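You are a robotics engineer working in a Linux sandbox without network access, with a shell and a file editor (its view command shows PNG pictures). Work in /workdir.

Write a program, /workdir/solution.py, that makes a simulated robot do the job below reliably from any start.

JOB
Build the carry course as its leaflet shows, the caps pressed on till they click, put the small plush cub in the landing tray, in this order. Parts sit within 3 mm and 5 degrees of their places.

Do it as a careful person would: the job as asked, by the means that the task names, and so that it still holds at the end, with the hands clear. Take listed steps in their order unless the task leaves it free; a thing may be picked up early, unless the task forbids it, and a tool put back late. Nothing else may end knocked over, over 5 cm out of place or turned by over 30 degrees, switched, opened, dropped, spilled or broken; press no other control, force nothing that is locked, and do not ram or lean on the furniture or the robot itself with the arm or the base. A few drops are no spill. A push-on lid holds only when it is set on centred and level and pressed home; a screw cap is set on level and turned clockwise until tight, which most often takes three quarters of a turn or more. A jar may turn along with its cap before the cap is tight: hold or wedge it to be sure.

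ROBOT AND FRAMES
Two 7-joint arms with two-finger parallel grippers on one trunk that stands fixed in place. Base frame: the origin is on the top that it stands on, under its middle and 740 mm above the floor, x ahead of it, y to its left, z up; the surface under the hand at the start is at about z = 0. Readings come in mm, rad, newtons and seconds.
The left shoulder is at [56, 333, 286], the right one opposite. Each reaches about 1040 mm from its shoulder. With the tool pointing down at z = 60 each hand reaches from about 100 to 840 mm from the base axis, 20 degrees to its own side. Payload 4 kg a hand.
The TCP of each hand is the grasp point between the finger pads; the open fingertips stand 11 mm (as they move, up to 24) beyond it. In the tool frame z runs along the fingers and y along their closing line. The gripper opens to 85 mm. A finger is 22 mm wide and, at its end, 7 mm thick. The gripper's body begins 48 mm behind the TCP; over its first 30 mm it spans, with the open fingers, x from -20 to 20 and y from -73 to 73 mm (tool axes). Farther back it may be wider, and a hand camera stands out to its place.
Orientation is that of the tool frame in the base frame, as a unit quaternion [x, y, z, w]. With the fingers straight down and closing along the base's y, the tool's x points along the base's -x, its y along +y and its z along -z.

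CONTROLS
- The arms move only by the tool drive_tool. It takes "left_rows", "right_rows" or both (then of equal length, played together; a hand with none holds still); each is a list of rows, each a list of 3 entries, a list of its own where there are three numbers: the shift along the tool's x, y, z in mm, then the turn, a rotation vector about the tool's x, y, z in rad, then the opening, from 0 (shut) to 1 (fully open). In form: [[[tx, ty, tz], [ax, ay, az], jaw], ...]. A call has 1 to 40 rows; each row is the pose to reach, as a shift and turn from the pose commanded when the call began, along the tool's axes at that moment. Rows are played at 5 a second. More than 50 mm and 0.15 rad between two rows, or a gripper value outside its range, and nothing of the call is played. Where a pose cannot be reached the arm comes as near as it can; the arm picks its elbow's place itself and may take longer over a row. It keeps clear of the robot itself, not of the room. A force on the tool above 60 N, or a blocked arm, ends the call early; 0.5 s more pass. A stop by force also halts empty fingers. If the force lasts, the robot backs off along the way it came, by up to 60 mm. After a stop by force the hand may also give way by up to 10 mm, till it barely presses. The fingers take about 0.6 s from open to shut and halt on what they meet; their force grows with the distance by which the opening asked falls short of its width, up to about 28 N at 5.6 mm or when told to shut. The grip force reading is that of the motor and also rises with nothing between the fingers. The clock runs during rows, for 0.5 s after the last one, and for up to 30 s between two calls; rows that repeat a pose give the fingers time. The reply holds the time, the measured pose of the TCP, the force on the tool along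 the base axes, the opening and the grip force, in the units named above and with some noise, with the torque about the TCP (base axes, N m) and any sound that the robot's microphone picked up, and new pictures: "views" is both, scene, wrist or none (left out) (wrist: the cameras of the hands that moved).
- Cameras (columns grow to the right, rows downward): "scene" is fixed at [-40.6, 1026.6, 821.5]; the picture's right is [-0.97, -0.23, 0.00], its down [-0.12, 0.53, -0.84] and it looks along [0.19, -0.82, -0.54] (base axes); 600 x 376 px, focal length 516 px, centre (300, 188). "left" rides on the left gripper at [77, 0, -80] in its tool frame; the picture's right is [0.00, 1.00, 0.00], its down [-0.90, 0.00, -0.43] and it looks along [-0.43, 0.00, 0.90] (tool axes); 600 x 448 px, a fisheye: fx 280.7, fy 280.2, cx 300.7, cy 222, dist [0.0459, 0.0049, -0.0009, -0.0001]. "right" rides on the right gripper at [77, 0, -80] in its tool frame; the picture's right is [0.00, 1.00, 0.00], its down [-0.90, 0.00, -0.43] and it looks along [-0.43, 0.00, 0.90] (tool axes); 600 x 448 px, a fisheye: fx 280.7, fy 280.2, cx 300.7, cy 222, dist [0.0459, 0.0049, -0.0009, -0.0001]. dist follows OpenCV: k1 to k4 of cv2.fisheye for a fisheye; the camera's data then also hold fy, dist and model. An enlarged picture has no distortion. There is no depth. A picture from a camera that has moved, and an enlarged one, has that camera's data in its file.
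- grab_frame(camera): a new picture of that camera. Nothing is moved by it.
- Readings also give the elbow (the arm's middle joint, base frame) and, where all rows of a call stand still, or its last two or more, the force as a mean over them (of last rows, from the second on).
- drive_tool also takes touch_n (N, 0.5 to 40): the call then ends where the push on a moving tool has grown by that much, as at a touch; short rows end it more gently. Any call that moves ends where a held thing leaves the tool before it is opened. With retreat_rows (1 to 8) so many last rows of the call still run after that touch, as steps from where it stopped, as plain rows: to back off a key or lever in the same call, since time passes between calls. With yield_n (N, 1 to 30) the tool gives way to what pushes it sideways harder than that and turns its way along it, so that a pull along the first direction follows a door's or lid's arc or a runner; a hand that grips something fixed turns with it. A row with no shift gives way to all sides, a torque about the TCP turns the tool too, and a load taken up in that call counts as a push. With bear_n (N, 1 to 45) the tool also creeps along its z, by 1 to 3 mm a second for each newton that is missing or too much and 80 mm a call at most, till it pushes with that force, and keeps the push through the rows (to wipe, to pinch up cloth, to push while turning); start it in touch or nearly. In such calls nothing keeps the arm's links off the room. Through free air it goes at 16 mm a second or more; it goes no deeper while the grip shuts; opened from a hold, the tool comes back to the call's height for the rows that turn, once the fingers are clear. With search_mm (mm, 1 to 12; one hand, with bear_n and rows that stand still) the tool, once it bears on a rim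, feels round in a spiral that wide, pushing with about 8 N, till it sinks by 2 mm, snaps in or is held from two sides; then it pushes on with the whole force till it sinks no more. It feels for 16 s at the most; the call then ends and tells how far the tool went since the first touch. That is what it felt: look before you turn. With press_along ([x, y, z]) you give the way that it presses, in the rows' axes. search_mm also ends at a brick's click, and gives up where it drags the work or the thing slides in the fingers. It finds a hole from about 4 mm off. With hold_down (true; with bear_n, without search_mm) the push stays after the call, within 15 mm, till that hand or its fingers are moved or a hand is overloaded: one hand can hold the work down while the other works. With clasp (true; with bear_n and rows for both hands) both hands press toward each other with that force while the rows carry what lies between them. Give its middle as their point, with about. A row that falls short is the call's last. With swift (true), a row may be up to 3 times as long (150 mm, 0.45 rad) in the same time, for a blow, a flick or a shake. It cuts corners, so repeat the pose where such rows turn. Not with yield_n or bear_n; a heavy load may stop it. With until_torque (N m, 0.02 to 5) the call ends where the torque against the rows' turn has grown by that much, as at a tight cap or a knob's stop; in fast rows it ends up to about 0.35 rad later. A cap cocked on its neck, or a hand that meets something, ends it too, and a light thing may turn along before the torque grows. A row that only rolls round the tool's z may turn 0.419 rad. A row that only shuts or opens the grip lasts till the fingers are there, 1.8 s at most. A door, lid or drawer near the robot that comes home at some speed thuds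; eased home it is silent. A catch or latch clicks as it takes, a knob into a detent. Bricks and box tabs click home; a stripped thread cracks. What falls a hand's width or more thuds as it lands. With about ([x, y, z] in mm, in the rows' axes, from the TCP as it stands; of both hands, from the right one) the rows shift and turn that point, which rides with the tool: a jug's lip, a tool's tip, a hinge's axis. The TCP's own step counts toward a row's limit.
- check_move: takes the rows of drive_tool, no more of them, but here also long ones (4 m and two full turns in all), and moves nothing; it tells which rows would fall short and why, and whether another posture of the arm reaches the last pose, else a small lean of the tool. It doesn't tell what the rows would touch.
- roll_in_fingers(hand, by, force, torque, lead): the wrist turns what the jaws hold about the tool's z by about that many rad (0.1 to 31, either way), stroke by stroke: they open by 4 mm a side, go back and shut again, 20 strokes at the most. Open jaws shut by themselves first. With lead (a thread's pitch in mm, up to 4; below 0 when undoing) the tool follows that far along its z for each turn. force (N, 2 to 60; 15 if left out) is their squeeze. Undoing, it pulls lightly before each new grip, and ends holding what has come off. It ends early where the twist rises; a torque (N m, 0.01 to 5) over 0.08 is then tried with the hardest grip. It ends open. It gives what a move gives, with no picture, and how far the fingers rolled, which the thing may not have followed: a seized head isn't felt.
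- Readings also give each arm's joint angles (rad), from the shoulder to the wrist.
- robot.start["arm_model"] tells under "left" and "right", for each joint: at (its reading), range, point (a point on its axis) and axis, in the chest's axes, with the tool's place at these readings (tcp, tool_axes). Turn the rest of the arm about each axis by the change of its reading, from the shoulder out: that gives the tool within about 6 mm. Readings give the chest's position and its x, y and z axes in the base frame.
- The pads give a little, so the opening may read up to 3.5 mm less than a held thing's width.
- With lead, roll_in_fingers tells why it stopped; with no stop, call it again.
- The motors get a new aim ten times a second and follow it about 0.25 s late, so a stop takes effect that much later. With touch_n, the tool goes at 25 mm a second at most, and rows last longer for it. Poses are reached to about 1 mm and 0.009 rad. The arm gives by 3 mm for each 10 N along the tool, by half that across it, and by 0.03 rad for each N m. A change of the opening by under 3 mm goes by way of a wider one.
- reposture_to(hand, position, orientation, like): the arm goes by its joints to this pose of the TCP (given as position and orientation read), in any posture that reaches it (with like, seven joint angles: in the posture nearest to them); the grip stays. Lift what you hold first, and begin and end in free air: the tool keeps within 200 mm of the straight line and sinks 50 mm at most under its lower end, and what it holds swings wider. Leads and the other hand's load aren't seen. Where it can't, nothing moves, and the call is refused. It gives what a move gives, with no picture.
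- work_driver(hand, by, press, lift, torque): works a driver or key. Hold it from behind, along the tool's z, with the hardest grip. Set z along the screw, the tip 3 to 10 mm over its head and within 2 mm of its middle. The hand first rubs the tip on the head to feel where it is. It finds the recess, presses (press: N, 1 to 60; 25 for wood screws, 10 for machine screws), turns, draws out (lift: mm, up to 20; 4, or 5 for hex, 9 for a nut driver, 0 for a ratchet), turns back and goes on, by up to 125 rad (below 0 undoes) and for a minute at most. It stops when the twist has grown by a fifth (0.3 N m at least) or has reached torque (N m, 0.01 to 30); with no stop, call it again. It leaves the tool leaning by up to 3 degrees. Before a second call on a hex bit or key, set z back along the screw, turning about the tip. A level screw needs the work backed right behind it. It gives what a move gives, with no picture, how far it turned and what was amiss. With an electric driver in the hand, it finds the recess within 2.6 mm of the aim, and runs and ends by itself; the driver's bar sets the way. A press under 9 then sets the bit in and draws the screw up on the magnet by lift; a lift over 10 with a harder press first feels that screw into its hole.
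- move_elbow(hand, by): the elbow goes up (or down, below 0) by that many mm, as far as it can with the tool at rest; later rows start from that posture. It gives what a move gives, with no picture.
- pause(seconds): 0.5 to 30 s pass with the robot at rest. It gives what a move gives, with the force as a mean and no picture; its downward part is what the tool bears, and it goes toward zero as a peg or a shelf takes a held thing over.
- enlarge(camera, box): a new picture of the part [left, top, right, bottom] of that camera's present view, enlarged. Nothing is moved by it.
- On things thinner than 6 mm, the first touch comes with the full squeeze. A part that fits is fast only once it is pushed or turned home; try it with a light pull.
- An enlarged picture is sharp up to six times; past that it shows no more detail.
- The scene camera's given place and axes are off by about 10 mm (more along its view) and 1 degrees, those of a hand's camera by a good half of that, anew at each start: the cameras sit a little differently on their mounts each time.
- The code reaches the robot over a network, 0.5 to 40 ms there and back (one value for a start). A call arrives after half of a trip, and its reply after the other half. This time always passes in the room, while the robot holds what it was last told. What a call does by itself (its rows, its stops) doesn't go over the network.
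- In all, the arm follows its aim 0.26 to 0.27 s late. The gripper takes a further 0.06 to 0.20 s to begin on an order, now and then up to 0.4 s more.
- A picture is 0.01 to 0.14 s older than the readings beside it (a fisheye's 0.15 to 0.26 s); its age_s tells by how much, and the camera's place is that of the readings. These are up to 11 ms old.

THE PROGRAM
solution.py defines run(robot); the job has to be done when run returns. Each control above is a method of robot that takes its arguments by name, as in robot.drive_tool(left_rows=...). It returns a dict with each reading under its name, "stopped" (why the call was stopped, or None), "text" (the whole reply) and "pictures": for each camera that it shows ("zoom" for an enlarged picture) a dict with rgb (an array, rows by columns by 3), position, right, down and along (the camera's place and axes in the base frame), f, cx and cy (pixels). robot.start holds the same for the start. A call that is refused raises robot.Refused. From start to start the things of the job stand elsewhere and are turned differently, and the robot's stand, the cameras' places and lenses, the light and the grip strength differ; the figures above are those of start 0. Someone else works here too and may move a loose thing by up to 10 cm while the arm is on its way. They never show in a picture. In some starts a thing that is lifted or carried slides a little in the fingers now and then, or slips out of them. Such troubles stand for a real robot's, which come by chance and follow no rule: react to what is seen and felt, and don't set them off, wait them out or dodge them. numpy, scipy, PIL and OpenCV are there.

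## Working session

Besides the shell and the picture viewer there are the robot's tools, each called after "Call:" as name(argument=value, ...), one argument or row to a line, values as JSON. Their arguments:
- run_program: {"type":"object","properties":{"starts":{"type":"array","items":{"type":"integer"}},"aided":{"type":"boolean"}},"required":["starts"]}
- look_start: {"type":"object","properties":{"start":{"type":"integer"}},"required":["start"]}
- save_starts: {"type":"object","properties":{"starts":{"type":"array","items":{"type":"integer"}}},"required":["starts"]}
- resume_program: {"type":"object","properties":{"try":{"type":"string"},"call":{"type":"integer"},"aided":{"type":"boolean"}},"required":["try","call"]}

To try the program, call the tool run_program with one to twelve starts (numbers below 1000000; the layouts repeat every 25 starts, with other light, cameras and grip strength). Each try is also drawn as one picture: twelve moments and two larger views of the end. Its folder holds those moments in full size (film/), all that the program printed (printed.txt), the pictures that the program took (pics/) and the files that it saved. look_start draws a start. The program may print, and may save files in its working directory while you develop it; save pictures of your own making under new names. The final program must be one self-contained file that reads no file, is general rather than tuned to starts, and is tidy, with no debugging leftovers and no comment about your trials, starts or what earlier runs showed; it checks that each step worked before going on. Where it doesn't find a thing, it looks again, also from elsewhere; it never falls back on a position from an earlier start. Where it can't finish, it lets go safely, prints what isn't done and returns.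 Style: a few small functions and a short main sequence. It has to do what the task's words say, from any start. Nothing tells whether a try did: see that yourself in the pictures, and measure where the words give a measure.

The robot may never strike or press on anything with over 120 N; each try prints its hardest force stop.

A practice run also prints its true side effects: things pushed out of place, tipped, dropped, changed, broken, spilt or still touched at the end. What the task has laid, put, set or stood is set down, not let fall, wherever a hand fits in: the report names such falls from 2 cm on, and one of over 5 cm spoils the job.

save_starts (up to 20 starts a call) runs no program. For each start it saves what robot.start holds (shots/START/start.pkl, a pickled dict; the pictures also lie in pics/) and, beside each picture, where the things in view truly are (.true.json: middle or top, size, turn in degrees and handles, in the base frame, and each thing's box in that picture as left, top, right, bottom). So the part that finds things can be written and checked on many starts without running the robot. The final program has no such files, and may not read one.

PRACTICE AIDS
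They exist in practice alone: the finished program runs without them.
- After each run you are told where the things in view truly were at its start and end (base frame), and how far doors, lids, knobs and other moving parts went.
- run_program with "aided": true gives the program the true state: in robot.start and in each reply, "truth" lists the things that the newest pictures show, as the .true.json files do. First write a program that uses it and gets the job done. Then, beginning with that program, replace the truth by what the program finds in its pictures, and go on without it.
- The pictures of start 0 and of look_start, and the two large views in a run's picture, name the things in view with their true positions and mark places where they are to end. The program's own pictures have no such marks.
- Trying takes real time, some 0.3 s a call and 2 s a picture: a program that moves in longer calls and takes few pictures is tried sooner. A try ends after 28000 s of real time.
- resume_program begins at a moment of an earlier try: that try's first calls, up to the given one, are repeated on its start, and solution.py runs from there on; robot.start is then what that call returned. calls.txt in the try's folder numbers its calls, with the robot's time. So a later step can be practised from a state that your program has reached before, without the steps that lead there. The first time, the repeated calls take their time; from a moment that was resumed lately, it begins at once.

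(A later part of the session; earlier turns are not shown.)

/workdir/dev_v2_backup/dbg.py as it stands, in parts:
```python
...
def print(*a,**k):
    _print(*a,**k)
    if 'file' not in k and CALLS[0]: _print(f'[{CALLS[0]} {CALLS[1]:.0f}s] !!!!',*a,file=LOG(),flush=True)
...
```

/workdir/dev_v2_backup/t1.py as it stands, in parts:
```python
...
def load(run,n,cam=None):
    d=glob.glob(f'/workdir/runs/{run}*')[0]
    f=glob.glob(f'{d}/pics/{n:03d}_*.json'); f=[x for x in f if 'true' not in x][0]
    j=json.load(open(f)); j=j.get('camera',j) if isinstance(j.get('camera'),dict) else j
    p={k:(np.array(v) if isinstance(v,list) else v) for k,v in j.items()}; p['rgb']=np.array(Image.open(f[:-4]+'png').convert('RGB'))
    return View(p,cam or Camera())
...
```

```bash
cd /workdir; awk '/located cap|sight cap/{f=1} 1' runs/022_start86/log.txt | sed -n '/seated (3[0-9.]*,[-0-9.]*,13/,$p' | cut -c1-200 | grep -v "   no\|first" | head -150
```

```text
[235 322s] seated (377.5,-0.2,133.3 y149.8 t0.2)
[241 327s] sight cap (419.5,221.8,0.0 y-0.0 t0.0)
[241 327s] sight cub (321.0,126.0,16.0 y96.0 t0.0)
[247 334s] located cap (410.0,219.6,10.5 y-2.8 t86.9) 0.73 (409.9,219.4,10.5 y-1.3 t90.0) 0.71
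[247 334s] offers [('right', 0, None), ('left', 0, None)]
[247 334s] shove -9.41 (390.9,212.1,41.8 y180.0 t17.2) (445.9,212.1,41.8 y180.0 t17.2) False
[255 351s]    drive right {'touch_n': 8} [392.3, 194.3, 99.0] F [1.0, 0.6, 0.0] gap 0.0  
[257 352s] measure cap (409.9,219.4,10.5 y-1.3 t90.0) -> (409.6,219.8,10.5 y-0.3 t90.0) 0.85
[258 355s]    drive right {'touch_n': 6} [390.1, 205.5, 65.3] F [0.5, 0.7, -0.7] gap 0.0  
[260 358s]    drive right {'touch_n': 4} [390.8, 211.5, 41.7] F [-0.4, 0.0, -0.5] gap 0.0  
[261 362s]    drive right {'touch_n': 35} [427.5, 211.8, 41.1] F [-0.6, 0.7, -0.1] gap 0.0  
[262 365s]    drive right {'touch_n': 35} [446.5, 211.4, 41.6] F [-0.5, -0.8, -0.6] gap 0.0  
[271 380s] sight cap (466.4,222.9,0.0 y-0.0 t0.0)
[271 380s] sight cub (321.0,126.0,16.0 y96.0 t0.0)
[277 387s] located cap (456.1,220.5,13.6 y3.7 t78.5) 0.94 (455.9,221.2,10.5 y0.8 t90.0) 0.63
[277 387s] offers [('right', 0, None), ('left', 0, None)]
[277 387s] shove -25.36 (459.6,194.3,30.8 y75.0 t0.0) (473.8,247.4,30.8 y75.0 t0.0) False
[281 394s]    drive left {'touch_n': 8} [460.1, 193.8, 91.3] F [0.9, 0.0, -0.8] gap 0.0  
[283 395s] measure cap (456.1,220.5,13.6 y3.7 t78.5) -> (454.8,220.2,13.6 y2.7 t78.5) 1.0
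[284 397s]    drive left {'touch_n': 6} [460.0, 194.3, 55.1] F [0.0, -0.2, -0.2] gap 0.0  
[285 400s]    drive left {'touch_n': 4} [460.2, 193.8, 31.0] F [-0.5, 1.6, 0.2] gap 0.0  
[286 404s]    drive left {'touch_n': 35} [469.4, 229.0, 30.3] F [0.1, -0.1, -1.2] gap 0.0  
[287 406s]    drive left {'touch_n': 35} [473.2, 247.4, 30.2] F [-0.3, 0.3, 0.3] gap 0.0  
[294 420s] sight cap (476.3,270.7,0.0 y-0.0 t0.0)
[294 420s] sight cub (321.0,126.0,16.0 y96.0 t0.0)
[300 426s] located cap (467.1,272.2,11.5 y-23.8 t89.8) 0.88 (467.2,272.5,10.5 y-24.0 t90.0) 0.85
[300 426s] offers [('right', 0, None), ('left', 0, None)]
[300 426s] offers [('right', 0, None), ('left', 0, None)]
[300 426s] offers [('right', 0, None), ('left', 0, None)]
[300 426s] offers [('right', 8, 23.0), ('left', 0, None)]
[305 437s] chosen right 22.98 (285.3,290.8,26.6 y-150.2 t44.0) (276.0,-7.7,161.6 y150.1 t46.0) 37
[305 437s] offers [('right', 0, None), ('left', 0, None)]
[305 437s] offers [('right', 0, None), ('left', 0, None)]
[305 437s] offers [('right', 4, 22.7), ('left', 4, 24.7)]
[306 437s] chosen right 22.69 (291.7,284.4,26.6 y-120.2 t44.0) (276.0,-7.7,161.6 y150.1 t46.0) 37
[306 437s] offers [('right', 0, None), ('left', 0, None)]
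[306 437s] offers [('right', 0, None), ('left', 8, 23.4)]
[311 447s] chosen left 23.4 (300.6,317.1,26.6 y-90.2 t44.0) (269.6,13.6,161.6 y59.8 t46.0) 37
[311 447s] offers [('right', 0, None), ('left', 0, None)]
[311 447s] offers [('right', 0, None), ('left', 8, 23.0)]
[312 447s] chosen left 23.03 (352.2,434.6,26.6 y119.8 t44.0) (253.4,-14.2,161.6 y59.8 t46.0) 37
[312 447s] offers [('right', 0, None), ('left', 4, 11.7)]
[313 447s] chosen left 11.66 (480.9,266.4,30.5 y156.0 t0.0) (358.9,422.8,30.5 y-60.2 t0.0) 37
[317 452s]    drive left {'touch_n': 8} [480.6, 266.5, 92.5] F [-0.1, -0.6, 0.5] gap 37.2  
[319 453s] measure cap (467.2,272.5,10.5 y-24.0 t90.0) -> (466.3,272.7,10.5 y-24.2 t90.0) 0.77
[320 454s]    drive left {'touch_n': 6} [480.0, 266.4, 76.1] F [0.1, -0.6, 0.1] gap 37.2  
[321 457s]    drive left {'touch_n': 4} [479.4, 266.4, 36.9] F [-0.4, -0.7, -0.6] gap 37.2 row 12 (left hand): the force on the tool changed by as much as was a 
[321 457s] !!!! the fingers met something on their way to the cap; trying again
[324 462s]    drive left {'touch_n': 15} [480.2, 266.7, 86.8] F [0.7, 0.0, -0.4] gap 51.1  
[330 469s] sight cap (476.6,270.6,0.0 y-0.0 t0.0)
[330 469s] sight cub (321.0,126.0,16.0 y96.0 t0.0)
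[336 476s] located cap (467.3,272.4,11.6 y-24.0 t89.8) 0.89 (467.4,272.6,10.5 y-23.8 t90.0) 0.87
[336 476s] shove -25.12 (470.3,241.6,30.1 y75.0 t0.0) (484.6,294.7,30.1 y75.0 t0.0) False
[340 483s]    drive left {'touch_n': 8} [470.2, 239.9, 89.2] F [-0.4, -0.5, -0.1] gap 0.0  
[342 484s] measure cap (467.4,272.6,10.5 y-23.8 t90.0) -> (465.8,272.7,10.5 y-23.9 t90.0) 0.84
[343 486s]    drive left {'touch_n': 6} [470.4, 241.9, 54.8] F [-0.5, -1.1, 0.4] gap 0.0  
[344 488s]    drive left {'touch_n': 4} [471.0, 241.7, 29.4] F [0.1, -1.0, -1.0] gap 0.0  
[345 492s]    drive left {'touch_n': 35} [479.0, 274.5, 30.9] F [-3.6, -1.6, 1.4] gap 0.0  
[346 495s]    drive left {'touch_n': 35} [484.2, 294.9, 31.0] F [-2.1, -0.5, 2.5] gap 0.0  
[353 508s] sight cap (479.1,319.1,0.0 y-0.0 t0.0)
[353 508s] sight cub (321.0,126.0,16.0 y96.0 t0.0)
[359 515s] located cap (468.3,317.1,12.1 y-4.2 t88.4) 0.87 (468.4,317.4,10.5 y-4.2 t90.0) 0.83
[359 515s] offers [('right', 0, None), ('left', 4, 23.9)]
[360 515s] check left hand would fall short: row 6, 7, 8, 13, 14, 15, 16, 17, 18 (row 6: joint 6 at its end (1 is at the shoulder); short by 38.0 mm and 0.122 rad; another posture of the arm reaches t
[361 515s] check left hand would fall short: row 6, 7, 8, 13, 14, 15, 16, 17, 18 (row 6: joint 6 at its end (1 is at the shoulder); short by 42.0 mm and 0.122 rad; another posture of the arm reaches t
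[362 515s] check left hand would fall short: row 6, 7, 8, 13, 14, 15, 16, 17, 18 (row 6: joint 6 at its end (1 is at the shoulder); short by 38.0 mm and 0.122 rad; another posture of the arm reaches t
[363 515s] check left hand would fall short: row 6, 7, 8, 13, 14, 15, 16, 17, 18 (row 6: joint 6 at its end (1 is at the shoulder); short by 42.0 mm and 0.122 rad; another posture of the arm reaches t
[363 515s] offers [('right', 0, None), ('left', 0, None)]
[363 515s] offers [('right', 0, None), ('left', 8, 23.0)]
[364 515s] chosen left 23.03 (352.2,434.6,26.6 y119.8 t44.0) (253.4,-14.2,161.6 y59.8 t46.0) 37
[364 515s] offers [('right', 0, None), ('left', 20, 11.4)]
[365 515s] chosen left 11.4 (483.4,316.3,30.5 y175.8 t0.0) (358.9,422.8,30.5 y-60.2 t0.0) 37
[369 522s]    drive left {'touch_n': 8} [481.3, 316.5, 90.0] F [0.3, -0.2, 0.9] gap 37.2  
[371 523s] measure cap (468.4,317.4,10.5 y-4.2 t90.0) -> (467.2,317.5,10.5 y-4.8 t90.0) 0.78
[372 524s]    drive left {'touch_n': 6} [482.0, 316.7, 75.6] F [-0.3, -0.5, -0.5] gap 37.2  
[373 527s]    drive left {'touch_n': 4} [482.0, 315.5, 36.3] F [-0.8, 0.2, -0.6] gap 37.2 row 12 (left hand): the force on the tool changed by as much as was a 
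[373 527s] !!!! the fingers met something on their way to the cap; trying again
[376 531s]    drive left {'touch_n': 15} [482.0, 316.5, 87.6] F [0.1, -0.1, -0.6] gap 51.1  
[382 538s] sight cap (479.1,317.4,0.0 y-0.0 t0.0)
[382 538s] sight cub (321.0,126.0,16.0 y96.0 t0.0)
[388 545s] located cap (468.5,317.3,11.3 y-4.5 t89.8) 0.92 (468.5,317.6,10.5 y-4.6 t90.0) 0.92
[388 545s] shove -25.16 (479.5,289.4,30.1 y90.0 t0.0) (479.5,344.4,30.1 y90.0 t0.0) False
[392 552s]    drive left {'touch_n': 8} [479.1, 289.0, 88.4] F [-0.6, -0.2, -0.1] gap 0.0  
[394 553s] measure cap (468.5,317.6,10.5 y-4.6 t90.0) -> (467.0,317.4,10.5 y-4.5 t90.0) 0.89
[395 555s]    drive left {'touch_n': 6} [479.8, 289.7, 55.2] F [0.0, 0.6, 0.4] gap 0.0  
[396 557s]    drive left {'touch_n': 4} [478.8, 290.1, 30.0] F [-0.1, -0.3, -0.8] gap 0.0  
[397 561s]    drive left {'touch_n': 35} [479.6, 324.4, 30.7] F [0.0, -0.6, -0.4] gap 0.0  
[398 564s]    drive left {'touch_n': 35} [479.3, 344.3, 30.4] F [-0.4, -0.6, 0.1] gap 0.0  
[405 577s] sight cap (479.6,366.1,0.0 y-0.0 t0.0)
[405 577s] sight cub (321.0,126.0,16.0 y96.0 t0.0)
[411 584s] located cap (468.8,364.1,12.9 y1.5 t88.9) 0.9 (469.0,365.0,10.5 y2.0 t90.0) 0.63
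[411 584s] offers [('right', 0, None), ('left', 4, 20.0)]
[412 584s] check left hand would fall short: row 13, 14, 15, 16, 17, 18 (row 13: joint 6 at its end (1 is at the shoulder); short by 3.0 mm and 0.0 rad; another posture of the arm reaches the last pos
[413 584s] check left hand would fall short: row 13, 14, 15, 16, 17, 18 (row 13: joint 6 at its end (1 is at the shoulder); short by 10.0 mm and 0.0 rad; another posture of the arm reaches the last po
[414 584s] check left hand would fall short: row 13, 14, 15, 16, 17, 18 (row 13: joint 6 at its end (1 is at the shoulder); short by 3.0 mm and 0.0 rad; another posture of the arm reaches the last pos
[415 584s] check left hand would fall short: row 13, 14, 15, 16, 17, 18 (row 13: joint 6 at its end (1 is at the shoulder); short by 10.0 mm and 0.0 rad; another posture of the arm reaches the last po
[415 584s] offers [('right', 0, None), ('left', 0, None)]
[415 584s] offers [('right', 0, None), ('left', 0, None)]
[415 584s] offers [('right', 0, None), ('left', 8, 23.0)]
[416 584s] chosen left 23.03 (352.2,434.6,26.6 y119.8 t44.0) (253.4,-14.2,161.6 y59.8 t46.0) 37
[416 584s] offers [('right', 0, None), ('left', 20, 10.8)]
[417 584s] chosen left 10.8 (483.4,364.5,33.2 y-178.5 t1.1) (358.9,422.8,30.5 y-60.2 t0.0) 37
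[421 592s]    drive left {'touch_n': 8} [483.8, 365.3, 93.3] F [0.8, -0.2, -0.1] gap 37.0  
[423 593s] measure cap (468.8,364.1,12.9 y1.5 t88.9) -> (468.7,365.3,12.9 y0.5 t88.9) 0.77
[424 595s]    drive left {'touch_n': 6} [483.0, 366.1, 78.8] F [-0.3, -0.9, 0.6] gap 37.0  
[426 599s]    drive left {'touch_n': 4} [482.5, 364.6, 36.5] F [-1.0, -0.6, 1.5] gap 37.0 row 12 (left hand): the force on the tool changed by as much as was a 
[428 600s] measure cap (468.7,365.3,12.9 y0.5 t88.9) -> (470.3,364.7,12.9 y5.3 t88.9) 0.44
[429 601s] gripped (483.6,364.7,38.4 y-179.3 t1.0) 17.2 43.7 1.31
[430 602s]    drive left {} [482.1, 364.5, 46.6] F [0.4, -0.3, 0.4] gap 0.1 row 4 (left hand): the held thing left the tool; the commanded pose i 
[430 602s] !!!! the cap is not in the fingers; trying again
[433 606s]    drive left {'touch_n': 15} [482.0, 364.5, 96.2] F [0.4, 0.3, -0.1] gap 13.9  
[439 614s] sight cap (479.8,398.7,0.0 y-0.0 t0.0)
[439 614s] sight cub (321.0,126.0,16.0 y96.0 t0.0)
[445 621s] located cap (468.9,398.1,12.0 y-2.2 t88.8) 0.86 (469.1,398.6,10.5 y-1.4 t90.0) 0.76
[445 621s] offers [('right', 0, None), ('left', 4, 24.0)]
[446 621s] check left hand would fall short: row 14, 15, 16, 17 (row 14: joint 6 at its end (1 is at the shoulder); short by 14.0 mm and 0.017 rad; another posture of the arm reaches the last pose)
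[447 621s] check left hand would fall short: row 14, 15, 16, 17, 18 (row 14: joint 6 at its end (1 is at the shoulder); short by 57.0 mm and 0.0 rad; another posture of the arm reaches the last pose)
[448 621s] check left hand would fall short: row 14, 15, 16, 17 (row 14: joint 6 at its end (1 is at the shoulder); short by 14.0 mm and 0.017 rad; another posture of the arm reaches the last pose)
[449 621s] check left hand would fall short: row 14, 15, 16, 17, 18 (row 14: joint 6 at its end (1 is at the shoulder); short by 57.0 mm and 0.0 rad; another posture of the arm reaches the last pose)
[449 621s] offers [('right', 0, None), ('left', 0, None)]
[449 621s] offers [('right', 0, None), ('left', 0, None)]
[449 621s] offers [('right', 0, None), ('left', 0, None)]
[449 621s] offers [('right', 0, None), ('left', 8, 23.0)]
[450 621s] chosen left 23.03 (352.2,434.6,26.6 y119.8 t44.0) (253.4,-14.2,161.6 y59.8 t46.0) 37
[450 621s] offers [('right', 0, None), ('left', 20, 11.4)]
[451 621s] chosen left 11.39 (484.1,398.2,30.5 y178.6 t0.0) (358.9,422.8,30.5 y-60.2 t0.0) 37
[455 630s]    drive left {'touch_n': 8} [486.0, 399.5, 90.6] F [0.5, 0.2, -0.6] gap 37.3  
[457 631s] measure cap (469.1,398.6,10.5 y-1.4 t90.0) -> (467.6,399.0,10.5 y-2.8 t90.0) 0.81
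[458 632s]    drive left {'touch_n': 6} [483.9, 398.5, 75.4] F [-0.7, 0.9, -0.9] gap 37.3  
[460 636s]    drive left {'touch_n': 4} [481.6, 397.5, 36.7] F [0.3, -0.3, 1.0] gap 37.3 row 12 (left hand): the force on the tool changed by as much as was a 
[460 636s] !!!! the fingers met something on their way to the cap; trying again
[463 640s]    drive left {'touch_n': 15} [481.2, 398.1, 87.2] F [0.6, 0.2, 0.0] gap 51.2  
[469 648s] sight cap (479.4,398.7,0.0 y-0.0 t0.0)
[469 648s] sight cub (321.0,126.0,16.0 y96.0 t0.0)
[475 654s] located cap (468.7,396.9,14.3 y-0.9 t87.6) 0.83 (469.0,398.6,10.5 y-2.0 t90.0) 0.6
[475 654s] shove -26.07 (486.9,369.9,33.4 y105.0 t0.0) (472.7,423.0,33.4 y105.0 t0.0) False
[479 661s]    drive left {'touch_n': 8} [487.9, 369.8, 93.9] F [0.6, 0.3, 0.4] gap 0.2  
[481 662s] measure cap (468.7,396.9,14.3 y-0.9 t87.6) -> (467.8,396.3,14.3 y-0.2 t87.6) 0.85
[482 664s]    drive left {'touch_n': 6} [487.2, 370.5, 58.1] F [0.3, -0.5, -0.5] gap 0.2  
[483 666s]    drive left {'touch_n': 4} [486.9, 370.2, 37.7] F [-0.1, 0.2, 0.8] gap 0.2 row 9 (left hand): the force on the tool changed by as much as was as 
[484 671s]    drive left {'touch_n': 35} [477.2, 404.4, 36.2] F [-0.3, -0.7, 0.1] gap 0.2  
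[485 673s]    drive left {'touch_n': 35} [472.4, 423.0, 37.2] F [0.8, 0.3, -1.0] gap 0.2  
[492 686s] sight cap (475.5,444.1,0.0 y-0.0 t0.0)
[492 686s] sight cub (321.0,126.0,16.0 y96.0 t0.0)
[498 694s] located cap (464.6,443.6,12.6 y-3.0 t89.3) 0.82 (464.7,444.8,10.5 y-3.5 t90.0) 0.77
[498 694s] offers [('right', 0, None), ('left', 4, 24.0)]
[499 694s] check left hand would fall short: row 15, 16, 17 (row 15: joint 6 at its end (1 is at the shoulder); short by 6.0 mm and 0.0 rad; another posture of the arm reaches the last pose)
[500 694s] check left hand would fall short: row 15, 16, 17, 18 (row 15: joint 6 at its end (1 is at the shoulder); short by 12.0 mm and 0.017 rad; another posture of the arm reaches the last pose)
[501 694s] check left hand would fall short: row 15, 16, 17 (row 15: joint 6 at its end (1 is at the shoulder); short by 6.0 mm and 0.0 rad; another posture of the arm reaches the last pose)
[502 694s] check left hand would fall short: row 15, 16, 17, 18 (row 15: joint 6 at its end (1 is at the shoulder); short by 12.0 mm and 0.017 rad; another posture of the arm reaches the last pose)
```

```bash
cd /workdir; cut -c1-200 runs/022_start109/log.txt | grep -v "   no\|  first" | sed -n '/located crossbar/,$p' | head -120
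```

```text
[144 198s] located crossbar (344.1,286.4,0.6 y83.5 t0.4) 0.89 (344.0,286.5,0.0 y83.5 t0.0) 0.86
[144 198s] offers [('right', 0, None), ('left', 0, None)]
[144 198s] shove -10.16 (336.0,286.5,36.0 y180.0 t0.0) (371.0,286.5,36.0 y180.0 t0.0) True
[148 205s]    drive left {'touch_n': 8} [335.5, 285.6, 96.9] F [0.6, 0.7, -0.2] gap 0.0  
[150 206s] measure crossbar (344.0,286.5,0.0 y83.5 t0.0) -> (343.5,286.2,0.0 y83.6 t0.0) 0.81
[151 208s]    drive left {'touch_n': 6} [335.7, 286.3, 61.0] F [-0.1, 0.3, 0.2] gap 0.0  
[152 211s]    drive left {'touch_n': 4} [336.1, 286.6, 35.8] F [0.5, -0.2, 1.1] gap 0.0 row 11 (left hand): the force on the tool changed by as much as was a 
[153 214s]    drive left {'bear_n': 5} [371.0, 286.2, 35.7] F [-1.5, -0.2, 3.6] gap 0.0  
[160 222s] sight crossbar (372.7,286.9,0.0 y88.3 t0.0)
[160 222s] sight cap (392.2,99.3,0.0 y-0.0 t0.0)
[160 222s] sight cub (636.0,-108.0,0.0 y96.0 t0.0)
[166 230s] located crossbar (371.7,285.7,1.0 y88.3 t2.1) 0.91 (371.8,285.9,0.0 y88.3 t0.0) 0.9
[166 230s] offers [('right', 60, 8.5), ('left', 60, 7.6)]
[167 230s] chosen left 7.55 (371.8,285.9,29.0 y88.3 t0.0) (220.9,0.4,150.0 y180.0 t0.0) 38
[171 237s]    drive left {'touch_n': 8} [371.6, 285.2, 88.4] F [-0.9, -0.3, 0.6] gap 38.2  
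[173 238s] measure crossbar (371.8,285.9,0.0 y88.3 t0.0) -> (371.6,285.5,0.0 y88.2 t0.0) 1.0
[174 240s]    drive left {'touch_n': 6} [371.1, 285.1, 73.9] F [0.7, 0.4, 0.0] gap 38.2  
[175 243s]    drive left {'touch_n': 4} [371.6, 285.3, 36.5] F [-0.6, -0.3, 0.9] gap 38.2 row 12 (left hand): the force on the tool changed by as much as was a 
[175 243s] !!!! the fingers met something on their way to the crossbar; trying again
[178 247s]    drive left {'touch_n': 15} [371.2, 285.1, 86.9] F [0.0, 0.9, -1.0] gap 52.6  
[184 258s] sight crossbar (372.7,287.3,0.0 y88.2 t0.0)
[184 258s] sight cap (392.0,99.3,0.0 y-0.0 t0.0)
[184 258s] sight cub (636.0,-111.0,0.0 y96.0 t0.0)
[190 265s] located crossbar (372.2,286.0,1.0 y88.3 t0.3) 0.91 (372.0,286.2,0.0 y88.3 t0.0) 0.85
[190 265s] shove -22.9 (348.3,197.8,27.6 y-105.0 t0.0) (362.6,250.9,27.6 y-105.0 t0.0) False
[198 282s]    drive right {'touch_n': 8} [347.6, 198.1, 86.8] F [-0.6, 0.4, -1.0] gap 0.0  
[200 283s] measure crossbar (372.0,286.2,0.0 y88.3 t0.0) -> (371.7,284.8,0.0 y88.3 t0.0) 1.0
[201 285s]    drive right {'touch_n': 6} [348.1, 197.9, 52.6] F [-0.6, 0.2, -0.2] gap 0.0  
[202 287s]    drive right {'touch_n': 4} [348.3, 197.6, 27.3] F [0.8, -0.5, 0.0] gap 0.0  
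[203 291s]    drive right {'touch_n': 35} [356.6, 232.0, 27.6] F [-2.5, -1.1, 1.3] gap 0.0  
[204 294s]    drive right {'touch_n': 35} [362.5, 251.3, 28.3] F [-2.1, -0.4, 2.6] gap 0.0  
[206 296s] check right hand would fall short: row 6, 7 (row 6: joint 4, 6 at its end (1 is at the shoulder); short by 3.0 mm and 0.0 rad; no clear posture reaches the last pose from here; it does with
[213 311s] sight crossbar (383.2,325.3,0.0 y93.7 t0.0)
[213 311s] sight cap (392.0,99.1,0.0 y-0.0 t0.0)
[213 311s] sight cub (636.0,-108.0,0.0 y96.0 t0.0)
[219 319s] located crossbar (382.7,323.8,1.7 y93.9 t0.5) 0.82 (382.7,324.4,0.0 y93.9 t0.0) 0.82
[219 319s] offers [('right', 60, 8.6), ('left', 60, 7.0)]
[220 319s] chosen left 6.97 (382.7,324.4,29.0 y93.9 t0.0) (220.9,0.4,150.0 y180.0 t0.0) 38
[224 326s]    drive left {'touch_n': 8} [382.7, 324.5, 88.8] F [0.2, 0.1, -0.2] gap 37.7  
[226 327s] measure crossbar (382.7,324.4,0.0 y93.9 t0.0) -> (382.3,323.9,0.0 y93.9 t0.0) 0.98
[227 328s]    drive left {'touch_n': 6} [382.2, 324.1, 73.5] F [0.2, -0.3, -0.8] gap 37.7  
[228 331s]    drive left {'touch_n': 4} [382.3, 324.4, 36.4] F [-0.3, -0.1, -0.1] gap 37.7 row 12 (left hand): the force on the tool changed by as much as was a 
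[228 331s] !!!! the fingers met something on their way to the crossbar; trying again
[231 336s]    drive left {'touch_n': 15} [381.6, 324.1, 87.2] F [-0.8, -1.0, 0.3] gap 51.2  
[237 346s] sight crossbar (383.4,325.4,0.0 y93.7 t0.0)
[237 346s] sight cap (391.7,99.4,0.0 y-0.0 t0.0)
[237 346s] sight cub (636.0,-108.0,0.0 y96.0 t0.0)
[243 354s] located crossbar (382.7,324.4,0.2 y93.9 t0.4) 0.84 (382.6,324.5,0.0 y93.9 t0.0) 0.84
[243 354s] shove -23.4 (382.6,232.9,27.6 y90.0 t0.0) (382.6,287.9,27.6 y90.0 t0.0) False
[247 361s]    drive left {'touch_n': 8} [382.4, 233.2, 87.5] F [0.3, 0.4, -0.1] gap 0.0  
[249 362s] measure crossbar (382.6,324.5,0.0 y93.9 t0.0) -> (384.4,324.2,0.0 y92.2 t0.0) 0.57
[250 364s]    drive left {'touch_n': 6} [382.2, 233.1, 52.5] F [-0.1, 0.2, -0.1] gap 0.0  
[251 367s]    drive left {'touch_n': 4} [382.5, 232.9, 27.9] F [0.5, -0.1, -0.1] gap 0.0  
[252 371s]    drive left {'touch_n': 35} [383.1, 268.1, 28.3] F [0.0, -0.5, -0.4] gap 0.0  
[253 374s]    drive left {'touch_n': 35} [382.9, 288.0, 27.7] F [-1.1, -0.8, -0.5] gap 0.0  
[260 386s] sight crossbar (380.2,376.4,0.0 y93.4 t0.0)
[260 386s] sight cap (392.1,99.6,0.0 y-0.0 t0.0)
[260 386s] sight cub (636.0,-108.0,0.0 y96.0 t0.0)
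[266 394s] located crossbar (379.7,374.9,1.4 y93.4 t0.5) 0.85 (379.6,375.5,0.0 y93.3 t0.0) 0.86
[266 394s] offers [('right', 60, 9.9), ('left', 60, 6.9)]
[267 394s] chosen left 6.94 (379.6,375.5,29.0 y93.3 t0.0) (220.9,0.4,150.0 y180.0 t0.0) 38
[271 400s]    drive left {'touch_n': 8} [378.6, 375.6, 89.1] F [-0.3, -0.8, 0.2] gap 38.4  
[273 402s] measure crossbar (379.6,375.5,0.0 y93.3 t0.0) -> (379.0,374.8,0.0 y93.3 t0.0) 0.99
[274 403s]    drive left {'touch_n': 6} [378.7, 374.5, 73.7] F [0.0, 0.2, -0.6] gap 38.4  
[275 406s]    drive left {'touch_n': 4} [378.7, 374.9, 36.6] F [-0.3, 0.4, 1.1] gap 38.4 row 12 (left hand): the force on the tool changed by as much as was a 
[275 406s] !!!! the fingers met something on their way to the crossbar; trying again
[278 410s]    drive left {'touch_n': 15} [378.5, 374.8, 86.9] F [0.0, 0.9, -0.3] gap 52.4  
[284 421s] sight crossbar (380.2,376.6,0.0 y93.3 t0.0)
[284 421s] sight cap (392.0,99.3,0.0 y-0.0 t0.0)
[284 421s] sight cub (633.0,-108.0,0.0 y96.0 t0.0)
[290 429s] located crossbar (379.7,374.6,1.9 y93.4 t0.6) 0.86 (379.6,375.4,0.0 y93.3 t0.0) 0.74
[290 429s] shove -23.38 (355.8,464.0,27.6 y-75.0 t0.0) (370.1,410.8,27.6 y-75.0 t0.0) False
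[294 436s]    drive left {'touch_n': 8} [355.6, 463.5, 87.9] F [-0.3, -0.3, 0.4] gap 0.0  
[296 438s] measure crossbar (379.6,375.4,0.0 y93.3 t0.0) -> (378.6,374.2,0.0 y93.4 t0.0) 0.59
[297 440s]    drive left {'touch_n': 6} [355.5, 463.8, 52.3] F [0.5, -0.4, 0.1] gap 0.0  
[298 442s]    drive left {'touch_n': 4} [355.4, 464.1, 27.0] F [0.0, 0.1, 0.7] gap 0.0  
[299 446s]    drive left {'touch_n': 35} [365.4, 430.1, 27.4] F [-0.6, 0.6, 0.2] gap 0.0  
[300 449s]    drive left {'touch_n': 35} [369.6, 411.3, 27.3] F [0.1, 0.1, -0.1] gap 0.0  
[307 459s] sight crossbar (384.1,326.4,0.0 y93.6 t0.0)
[307 459s] sight cap (391.8,99.3,0.0 y-0.0 t0.0)
[307 459s] sight cub (636.0,-108.0,0.0 y96.0 t0.0)
[313 467s] located crossbar (383.7,325.2,1.0 y93.8 t0.9) 0.83 (383.5,325.6,0.0 y93.7 t0.0) 0.84
[313 467s] offers [('right', 60, 8.6), ('left', 60, 6.9)]
[314 467s] chosen left 6.94 (383.5,325.6,29.0 y93.7 t0.0) (220.9,0.4,150.0 y180.0 t0.0) 38
[318 473s]    drive left {'touch_n': 8} [383.5, 324.9, 88.5] F [0.3, 0.7, -0.6] gap 37.5  
[320 474s] measure crossbar (383.5,325.6,0.0 y93.7 t0.0) -> (382.8,324.9,0.0 y93.8 t0.0) 0.98
[321 475s]    drive left {'touch_n': 6} [382.4, 324.7, 73.8] F [0.6, 0.2, -1.0] gap 37.5  
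[322 478s]    drive left {'touch_n': 4} [382.9, 324.8, 36.7] F [-0.9, -0.4, 0.5] gap 37.5 row 12 (left hand): the force on the tool changed by as much as was a 
[322 478s] !!!! the fingers met something on their way to the crossbar; trying again
[325 482s]    drive left {'touch_n': 15} [382.5, 324.5, 86.8] F [-0.2, -0.5, 1.1] gap 51.5  
[331 493s] sight crossbar (384.0,326.3,0.0 y93.6 t0.0)
[331 493s] sight cap (392.0,99.2,0.0 y-0.0 t0.0)
[331 493s] sight cub (636.0,-108.0,0.0 y96.0 t0.0)
[337 500s] located crossbar (383.5,325.1,1.0 y93.8 t0.7) 0.83 (383.3,325.3,0.0 y93.8 t0.0) 0.83
[337 500s] shove -23.41 (383.3,233.8,27.6 y90.0 t0.0) (383.3,288.8,27.6 y90.0 t0.0) False
[341 506s]    drive left {'touch_n': 8} [382.4, 233.1, 88.4] F [0.1, 0.1, -0.3] gap 0.0  
[343 508s] measure crossbar (383.3,325.3,0.0 y93.8 t0.0) -> (385.1,325.1,0.0 y92.1 t0.0) 0.6
[344 510s]    drive left {'touch_n': 6} [383.0, 233.7, 52.0] F [-0.1, -0.5, 0.4] gap 0.0  
[345 512s]    drive left {'touch_n': 4} [383.1, 233.6, 27.5] F [-0.2, -0.3, -0.7] gap 0.0  
[346 516s]    drive left {'touch_n': 35} [383.4, 269.0, 27.5] F [-0.2, -0.2, 0.1] gap 0.0  
[347 519s]    drive left {'touch_n': 35} [382.7, 288.2, 28.1] F [-0.6, -0.1, 0.1] gap 0.0  
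[354 532s] sight crossbar (380.7,378.1,0.0 y93.4 t0.0)
[354 532s] sight cap (392.0,99.3,0.0 y-0.0 t0.0)
[354 532s] sight cub (636.0,-108.0,0.0 y96.0 t0.0)
[360 540s] located crossbar (380.2,376.3,1.7 y93.3 t0.3) 0.86 (380.1,377.1,0.0 y93.2 t0.0) 0.82
[360 540s] offers [('right', 60, 9.8), ('left', 60, 6.9)]
[361 540s] chosen left 6.9 (380.1,377.1,29.0 y93.2 t0.0) (220.9,0.4,150.0 y180.0 t0.0) 38
[365 546s]    drive left {'touch_n': 8} [379.9, 377.3, 88.2] F [0.3, 0.9, -0.3] gap 38.3  
[367 548s] measure crossbar (380.1,377.1,0.0 y93.2 t0.0) -> (379.5,376.0,0.0 y93.3 t0.0) 0.99
[368 549s]    drive left {'touch_n': 6} [379.5, 376.4, 73.7] F [-0.3, 1.0, -0.6] gap 38.3  
[369 552s]    drive left {'touch_n': 4} [379.7, 375.9, 36.6] F [-0.3, -0.5, 1.7] gap 38.3 row 12 (left hand): the force on the tool changed by as much as was a 
[369 552s] !!!! the fingers met something on their way to the crossbar; trying again
[372 556s]    drive left {'touch_n': 15} [379.7, 376.5, 86.4] F [0.3, -1.2, -0.2] gap 52.6  
[372 556s] !!!! Stopped: the crossbar could not be put in its place. Not done: crossbar, cap, cap, tray, cub
```

```bash
cd /workdir; ls runs/022_start109/pics | grep -v json | grep -v zoom | head -30; ls shots | head -50; python3 - <<'E'
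import json,glob
for f in sorted(glob.glob('/workdir/shots/9/pics/*.true.json'))[:3]:
    print(f); 
    j=json.load(open(f))
    for t in (j if isinstance(j,list) else j.get('things',j)):
        if 'book' in str(t): print(t)
E
```

```text
000_left.png
000_right.png
000_scene.png
012_right.png
014_right.png
046_left.png
048_left.png
076_left.png
078_left.png
121_left.png
162_left.png
187_left.png
213_left.png
246_left.png
272_left.png
297_left.png
322_left.png
347_left.png
372_left.png
396_left.png
0
1
10
11
12
13
14
15
16
17
18
19
2
3
4
5
6
7
8
9
/workdir/shots/9/pics/000_left.true.json
{'name': 'black lab book', 'centre': [530.0, 340.0, 7.0], 'size': [210.0, 290.0, 14.0], 'yaw': -87.0, 'tilt': 0, 'foot_top_z': [0.0, 14.0], 'box': [210, 85, 378, 276]}
/workdir/shots/9/pics/000_right.true.json
{'name': 'black lab book', 'centre': [530.0, 340.0, 7.0], 'size': [210.0, 290.0, 14.0], 'yaw': -87.0, 'tilt': 0, 'foot_top_z': [0.0, 14.0], 'box': [502, 106, 617, 289]}
/workdir/shots/9/pics/000_scene.true.json
{'name': 'black lab book', 'centre': [530.0, 340.0, 7.0], 'size': [210.0, 290.0, 14.0], 'yaw': -87.0, 'tilt': 0, 'foot_top_z': [0.0, 14.0], 'box': [44, 138, 180, 232]}
```

```bash
cd /workdir; python3 - <<'E'
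from PIL import Image
fs=['runs/022_start109/pics/000_scene.png','runs/022_start109/pics/076_left.png','runs/022_start109/pics/012_right.png','runs/022_start86/pics/076_left.png']
import os,glob
ims=[]
for f in fs:
    if not os.path.exists(f): f=sorted(glob.glob(os.path.dirname(f)+'/*_left.png'))[3]
    ims.append(Image.open(f).convert('RGB'))
S=Image.new('RGB',(1200,896))
for i,im in enumerate(ims): S.paste(im,(600*(i%2),448*(i//2)))
S.save('v/books.png')
E
python3 - <<'E'
import json,glob
for s in range(20):
    seen={}
    for f in sorted(glob.glob(f'/workdir/shots/{s}/pics/*.true.json')):
        j=json.load(open(f))
        for t in (j if isinstance(j,list) else j.get('things',j)):
            if not any(k in t['name'] for k in ('post','crossbar','tray','cub','leaflet')): seen[t['name']]=(t.get('centre'),t.get('size'),t.get('yaw'))
    print(s,seen)
E
```

```text
0 {'black lab book': ([630.0, 340.0, 7.0], [210.0, 290.0, 14.0], -87.0)}
1 {'black lab book': ([630.0, 340.0, 7.0], [210.0, 290.0, 14.0], -87.0)}
2 {'black lab book': ([630.0, 340.0, 7.0], [210.0, 290.0, 14.0], -87.0)}
3 {'black lab book': ([530.0, 340.0, 7.0], [210.0, 290.0, 14.0], -87.0)}
4 {'black lab book': ([630.0, 340.0, 7.0], [210.0, 290.0, 14.0], -87.0)}
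5 {'black lab book': ([630.0, 340.0, 7.0], [210.0, 290.0, 14.0], -87.0)}
6 {'black lab book': ([630.0, 340.0, 7.0], [210.0, 290.0, 14.0], -87.0)}
7 {'black lab book': ([630.0, 340.0, 7.0], [210.0, 290.0, 14.0], -87.0)}
8 {'black lab book': ([630.0, 340.0, 7.0], [210.0, 290.0, 14.0], -87.0)}
9 {'black lab book': ([530.0, 340.0, 7.0], [210.0, 290.0, 14.0], -87.0)}
10 {'black lab book': ([630.0, 340.0, 7.0], [210.0, 290.0, 14.0], -87.0)}
11 {'black lab book': ([630.0, 340.0, 7.0], [210.0, 290.0, 14.0], -87.0)}
12 {'black lab book': ([630.0, 340.0, 7.0], [210.0, 290.0, 14.0], -87.0)}
13 {'black lab book': ([630.0, 340.0, 7.0], [210.0, 290.0, 14.0], -87.0)}
14 {}
15 {'black lab book': ([630.0, 340.0, 7.0], [210.0, 290.0, 14.0], -87.0)}
16 {'black lab book': ([630.0, 340.0, 7.0], [210.0, 290.0, 14.0], -87.0)}
17 {'black lab book': ([630.0, 340.0, 7.0], [210.0, 290.0, 14.0], -87.0)}
18 {'black lab book': ([630.0, 340.0, 7.0], [210.0, 290.0, 14.0], -87.0)}
19 {'black lab book': ([630.0, 340.0, 7.0], [210.0, 290.0, 14.0], -87.0)}
```

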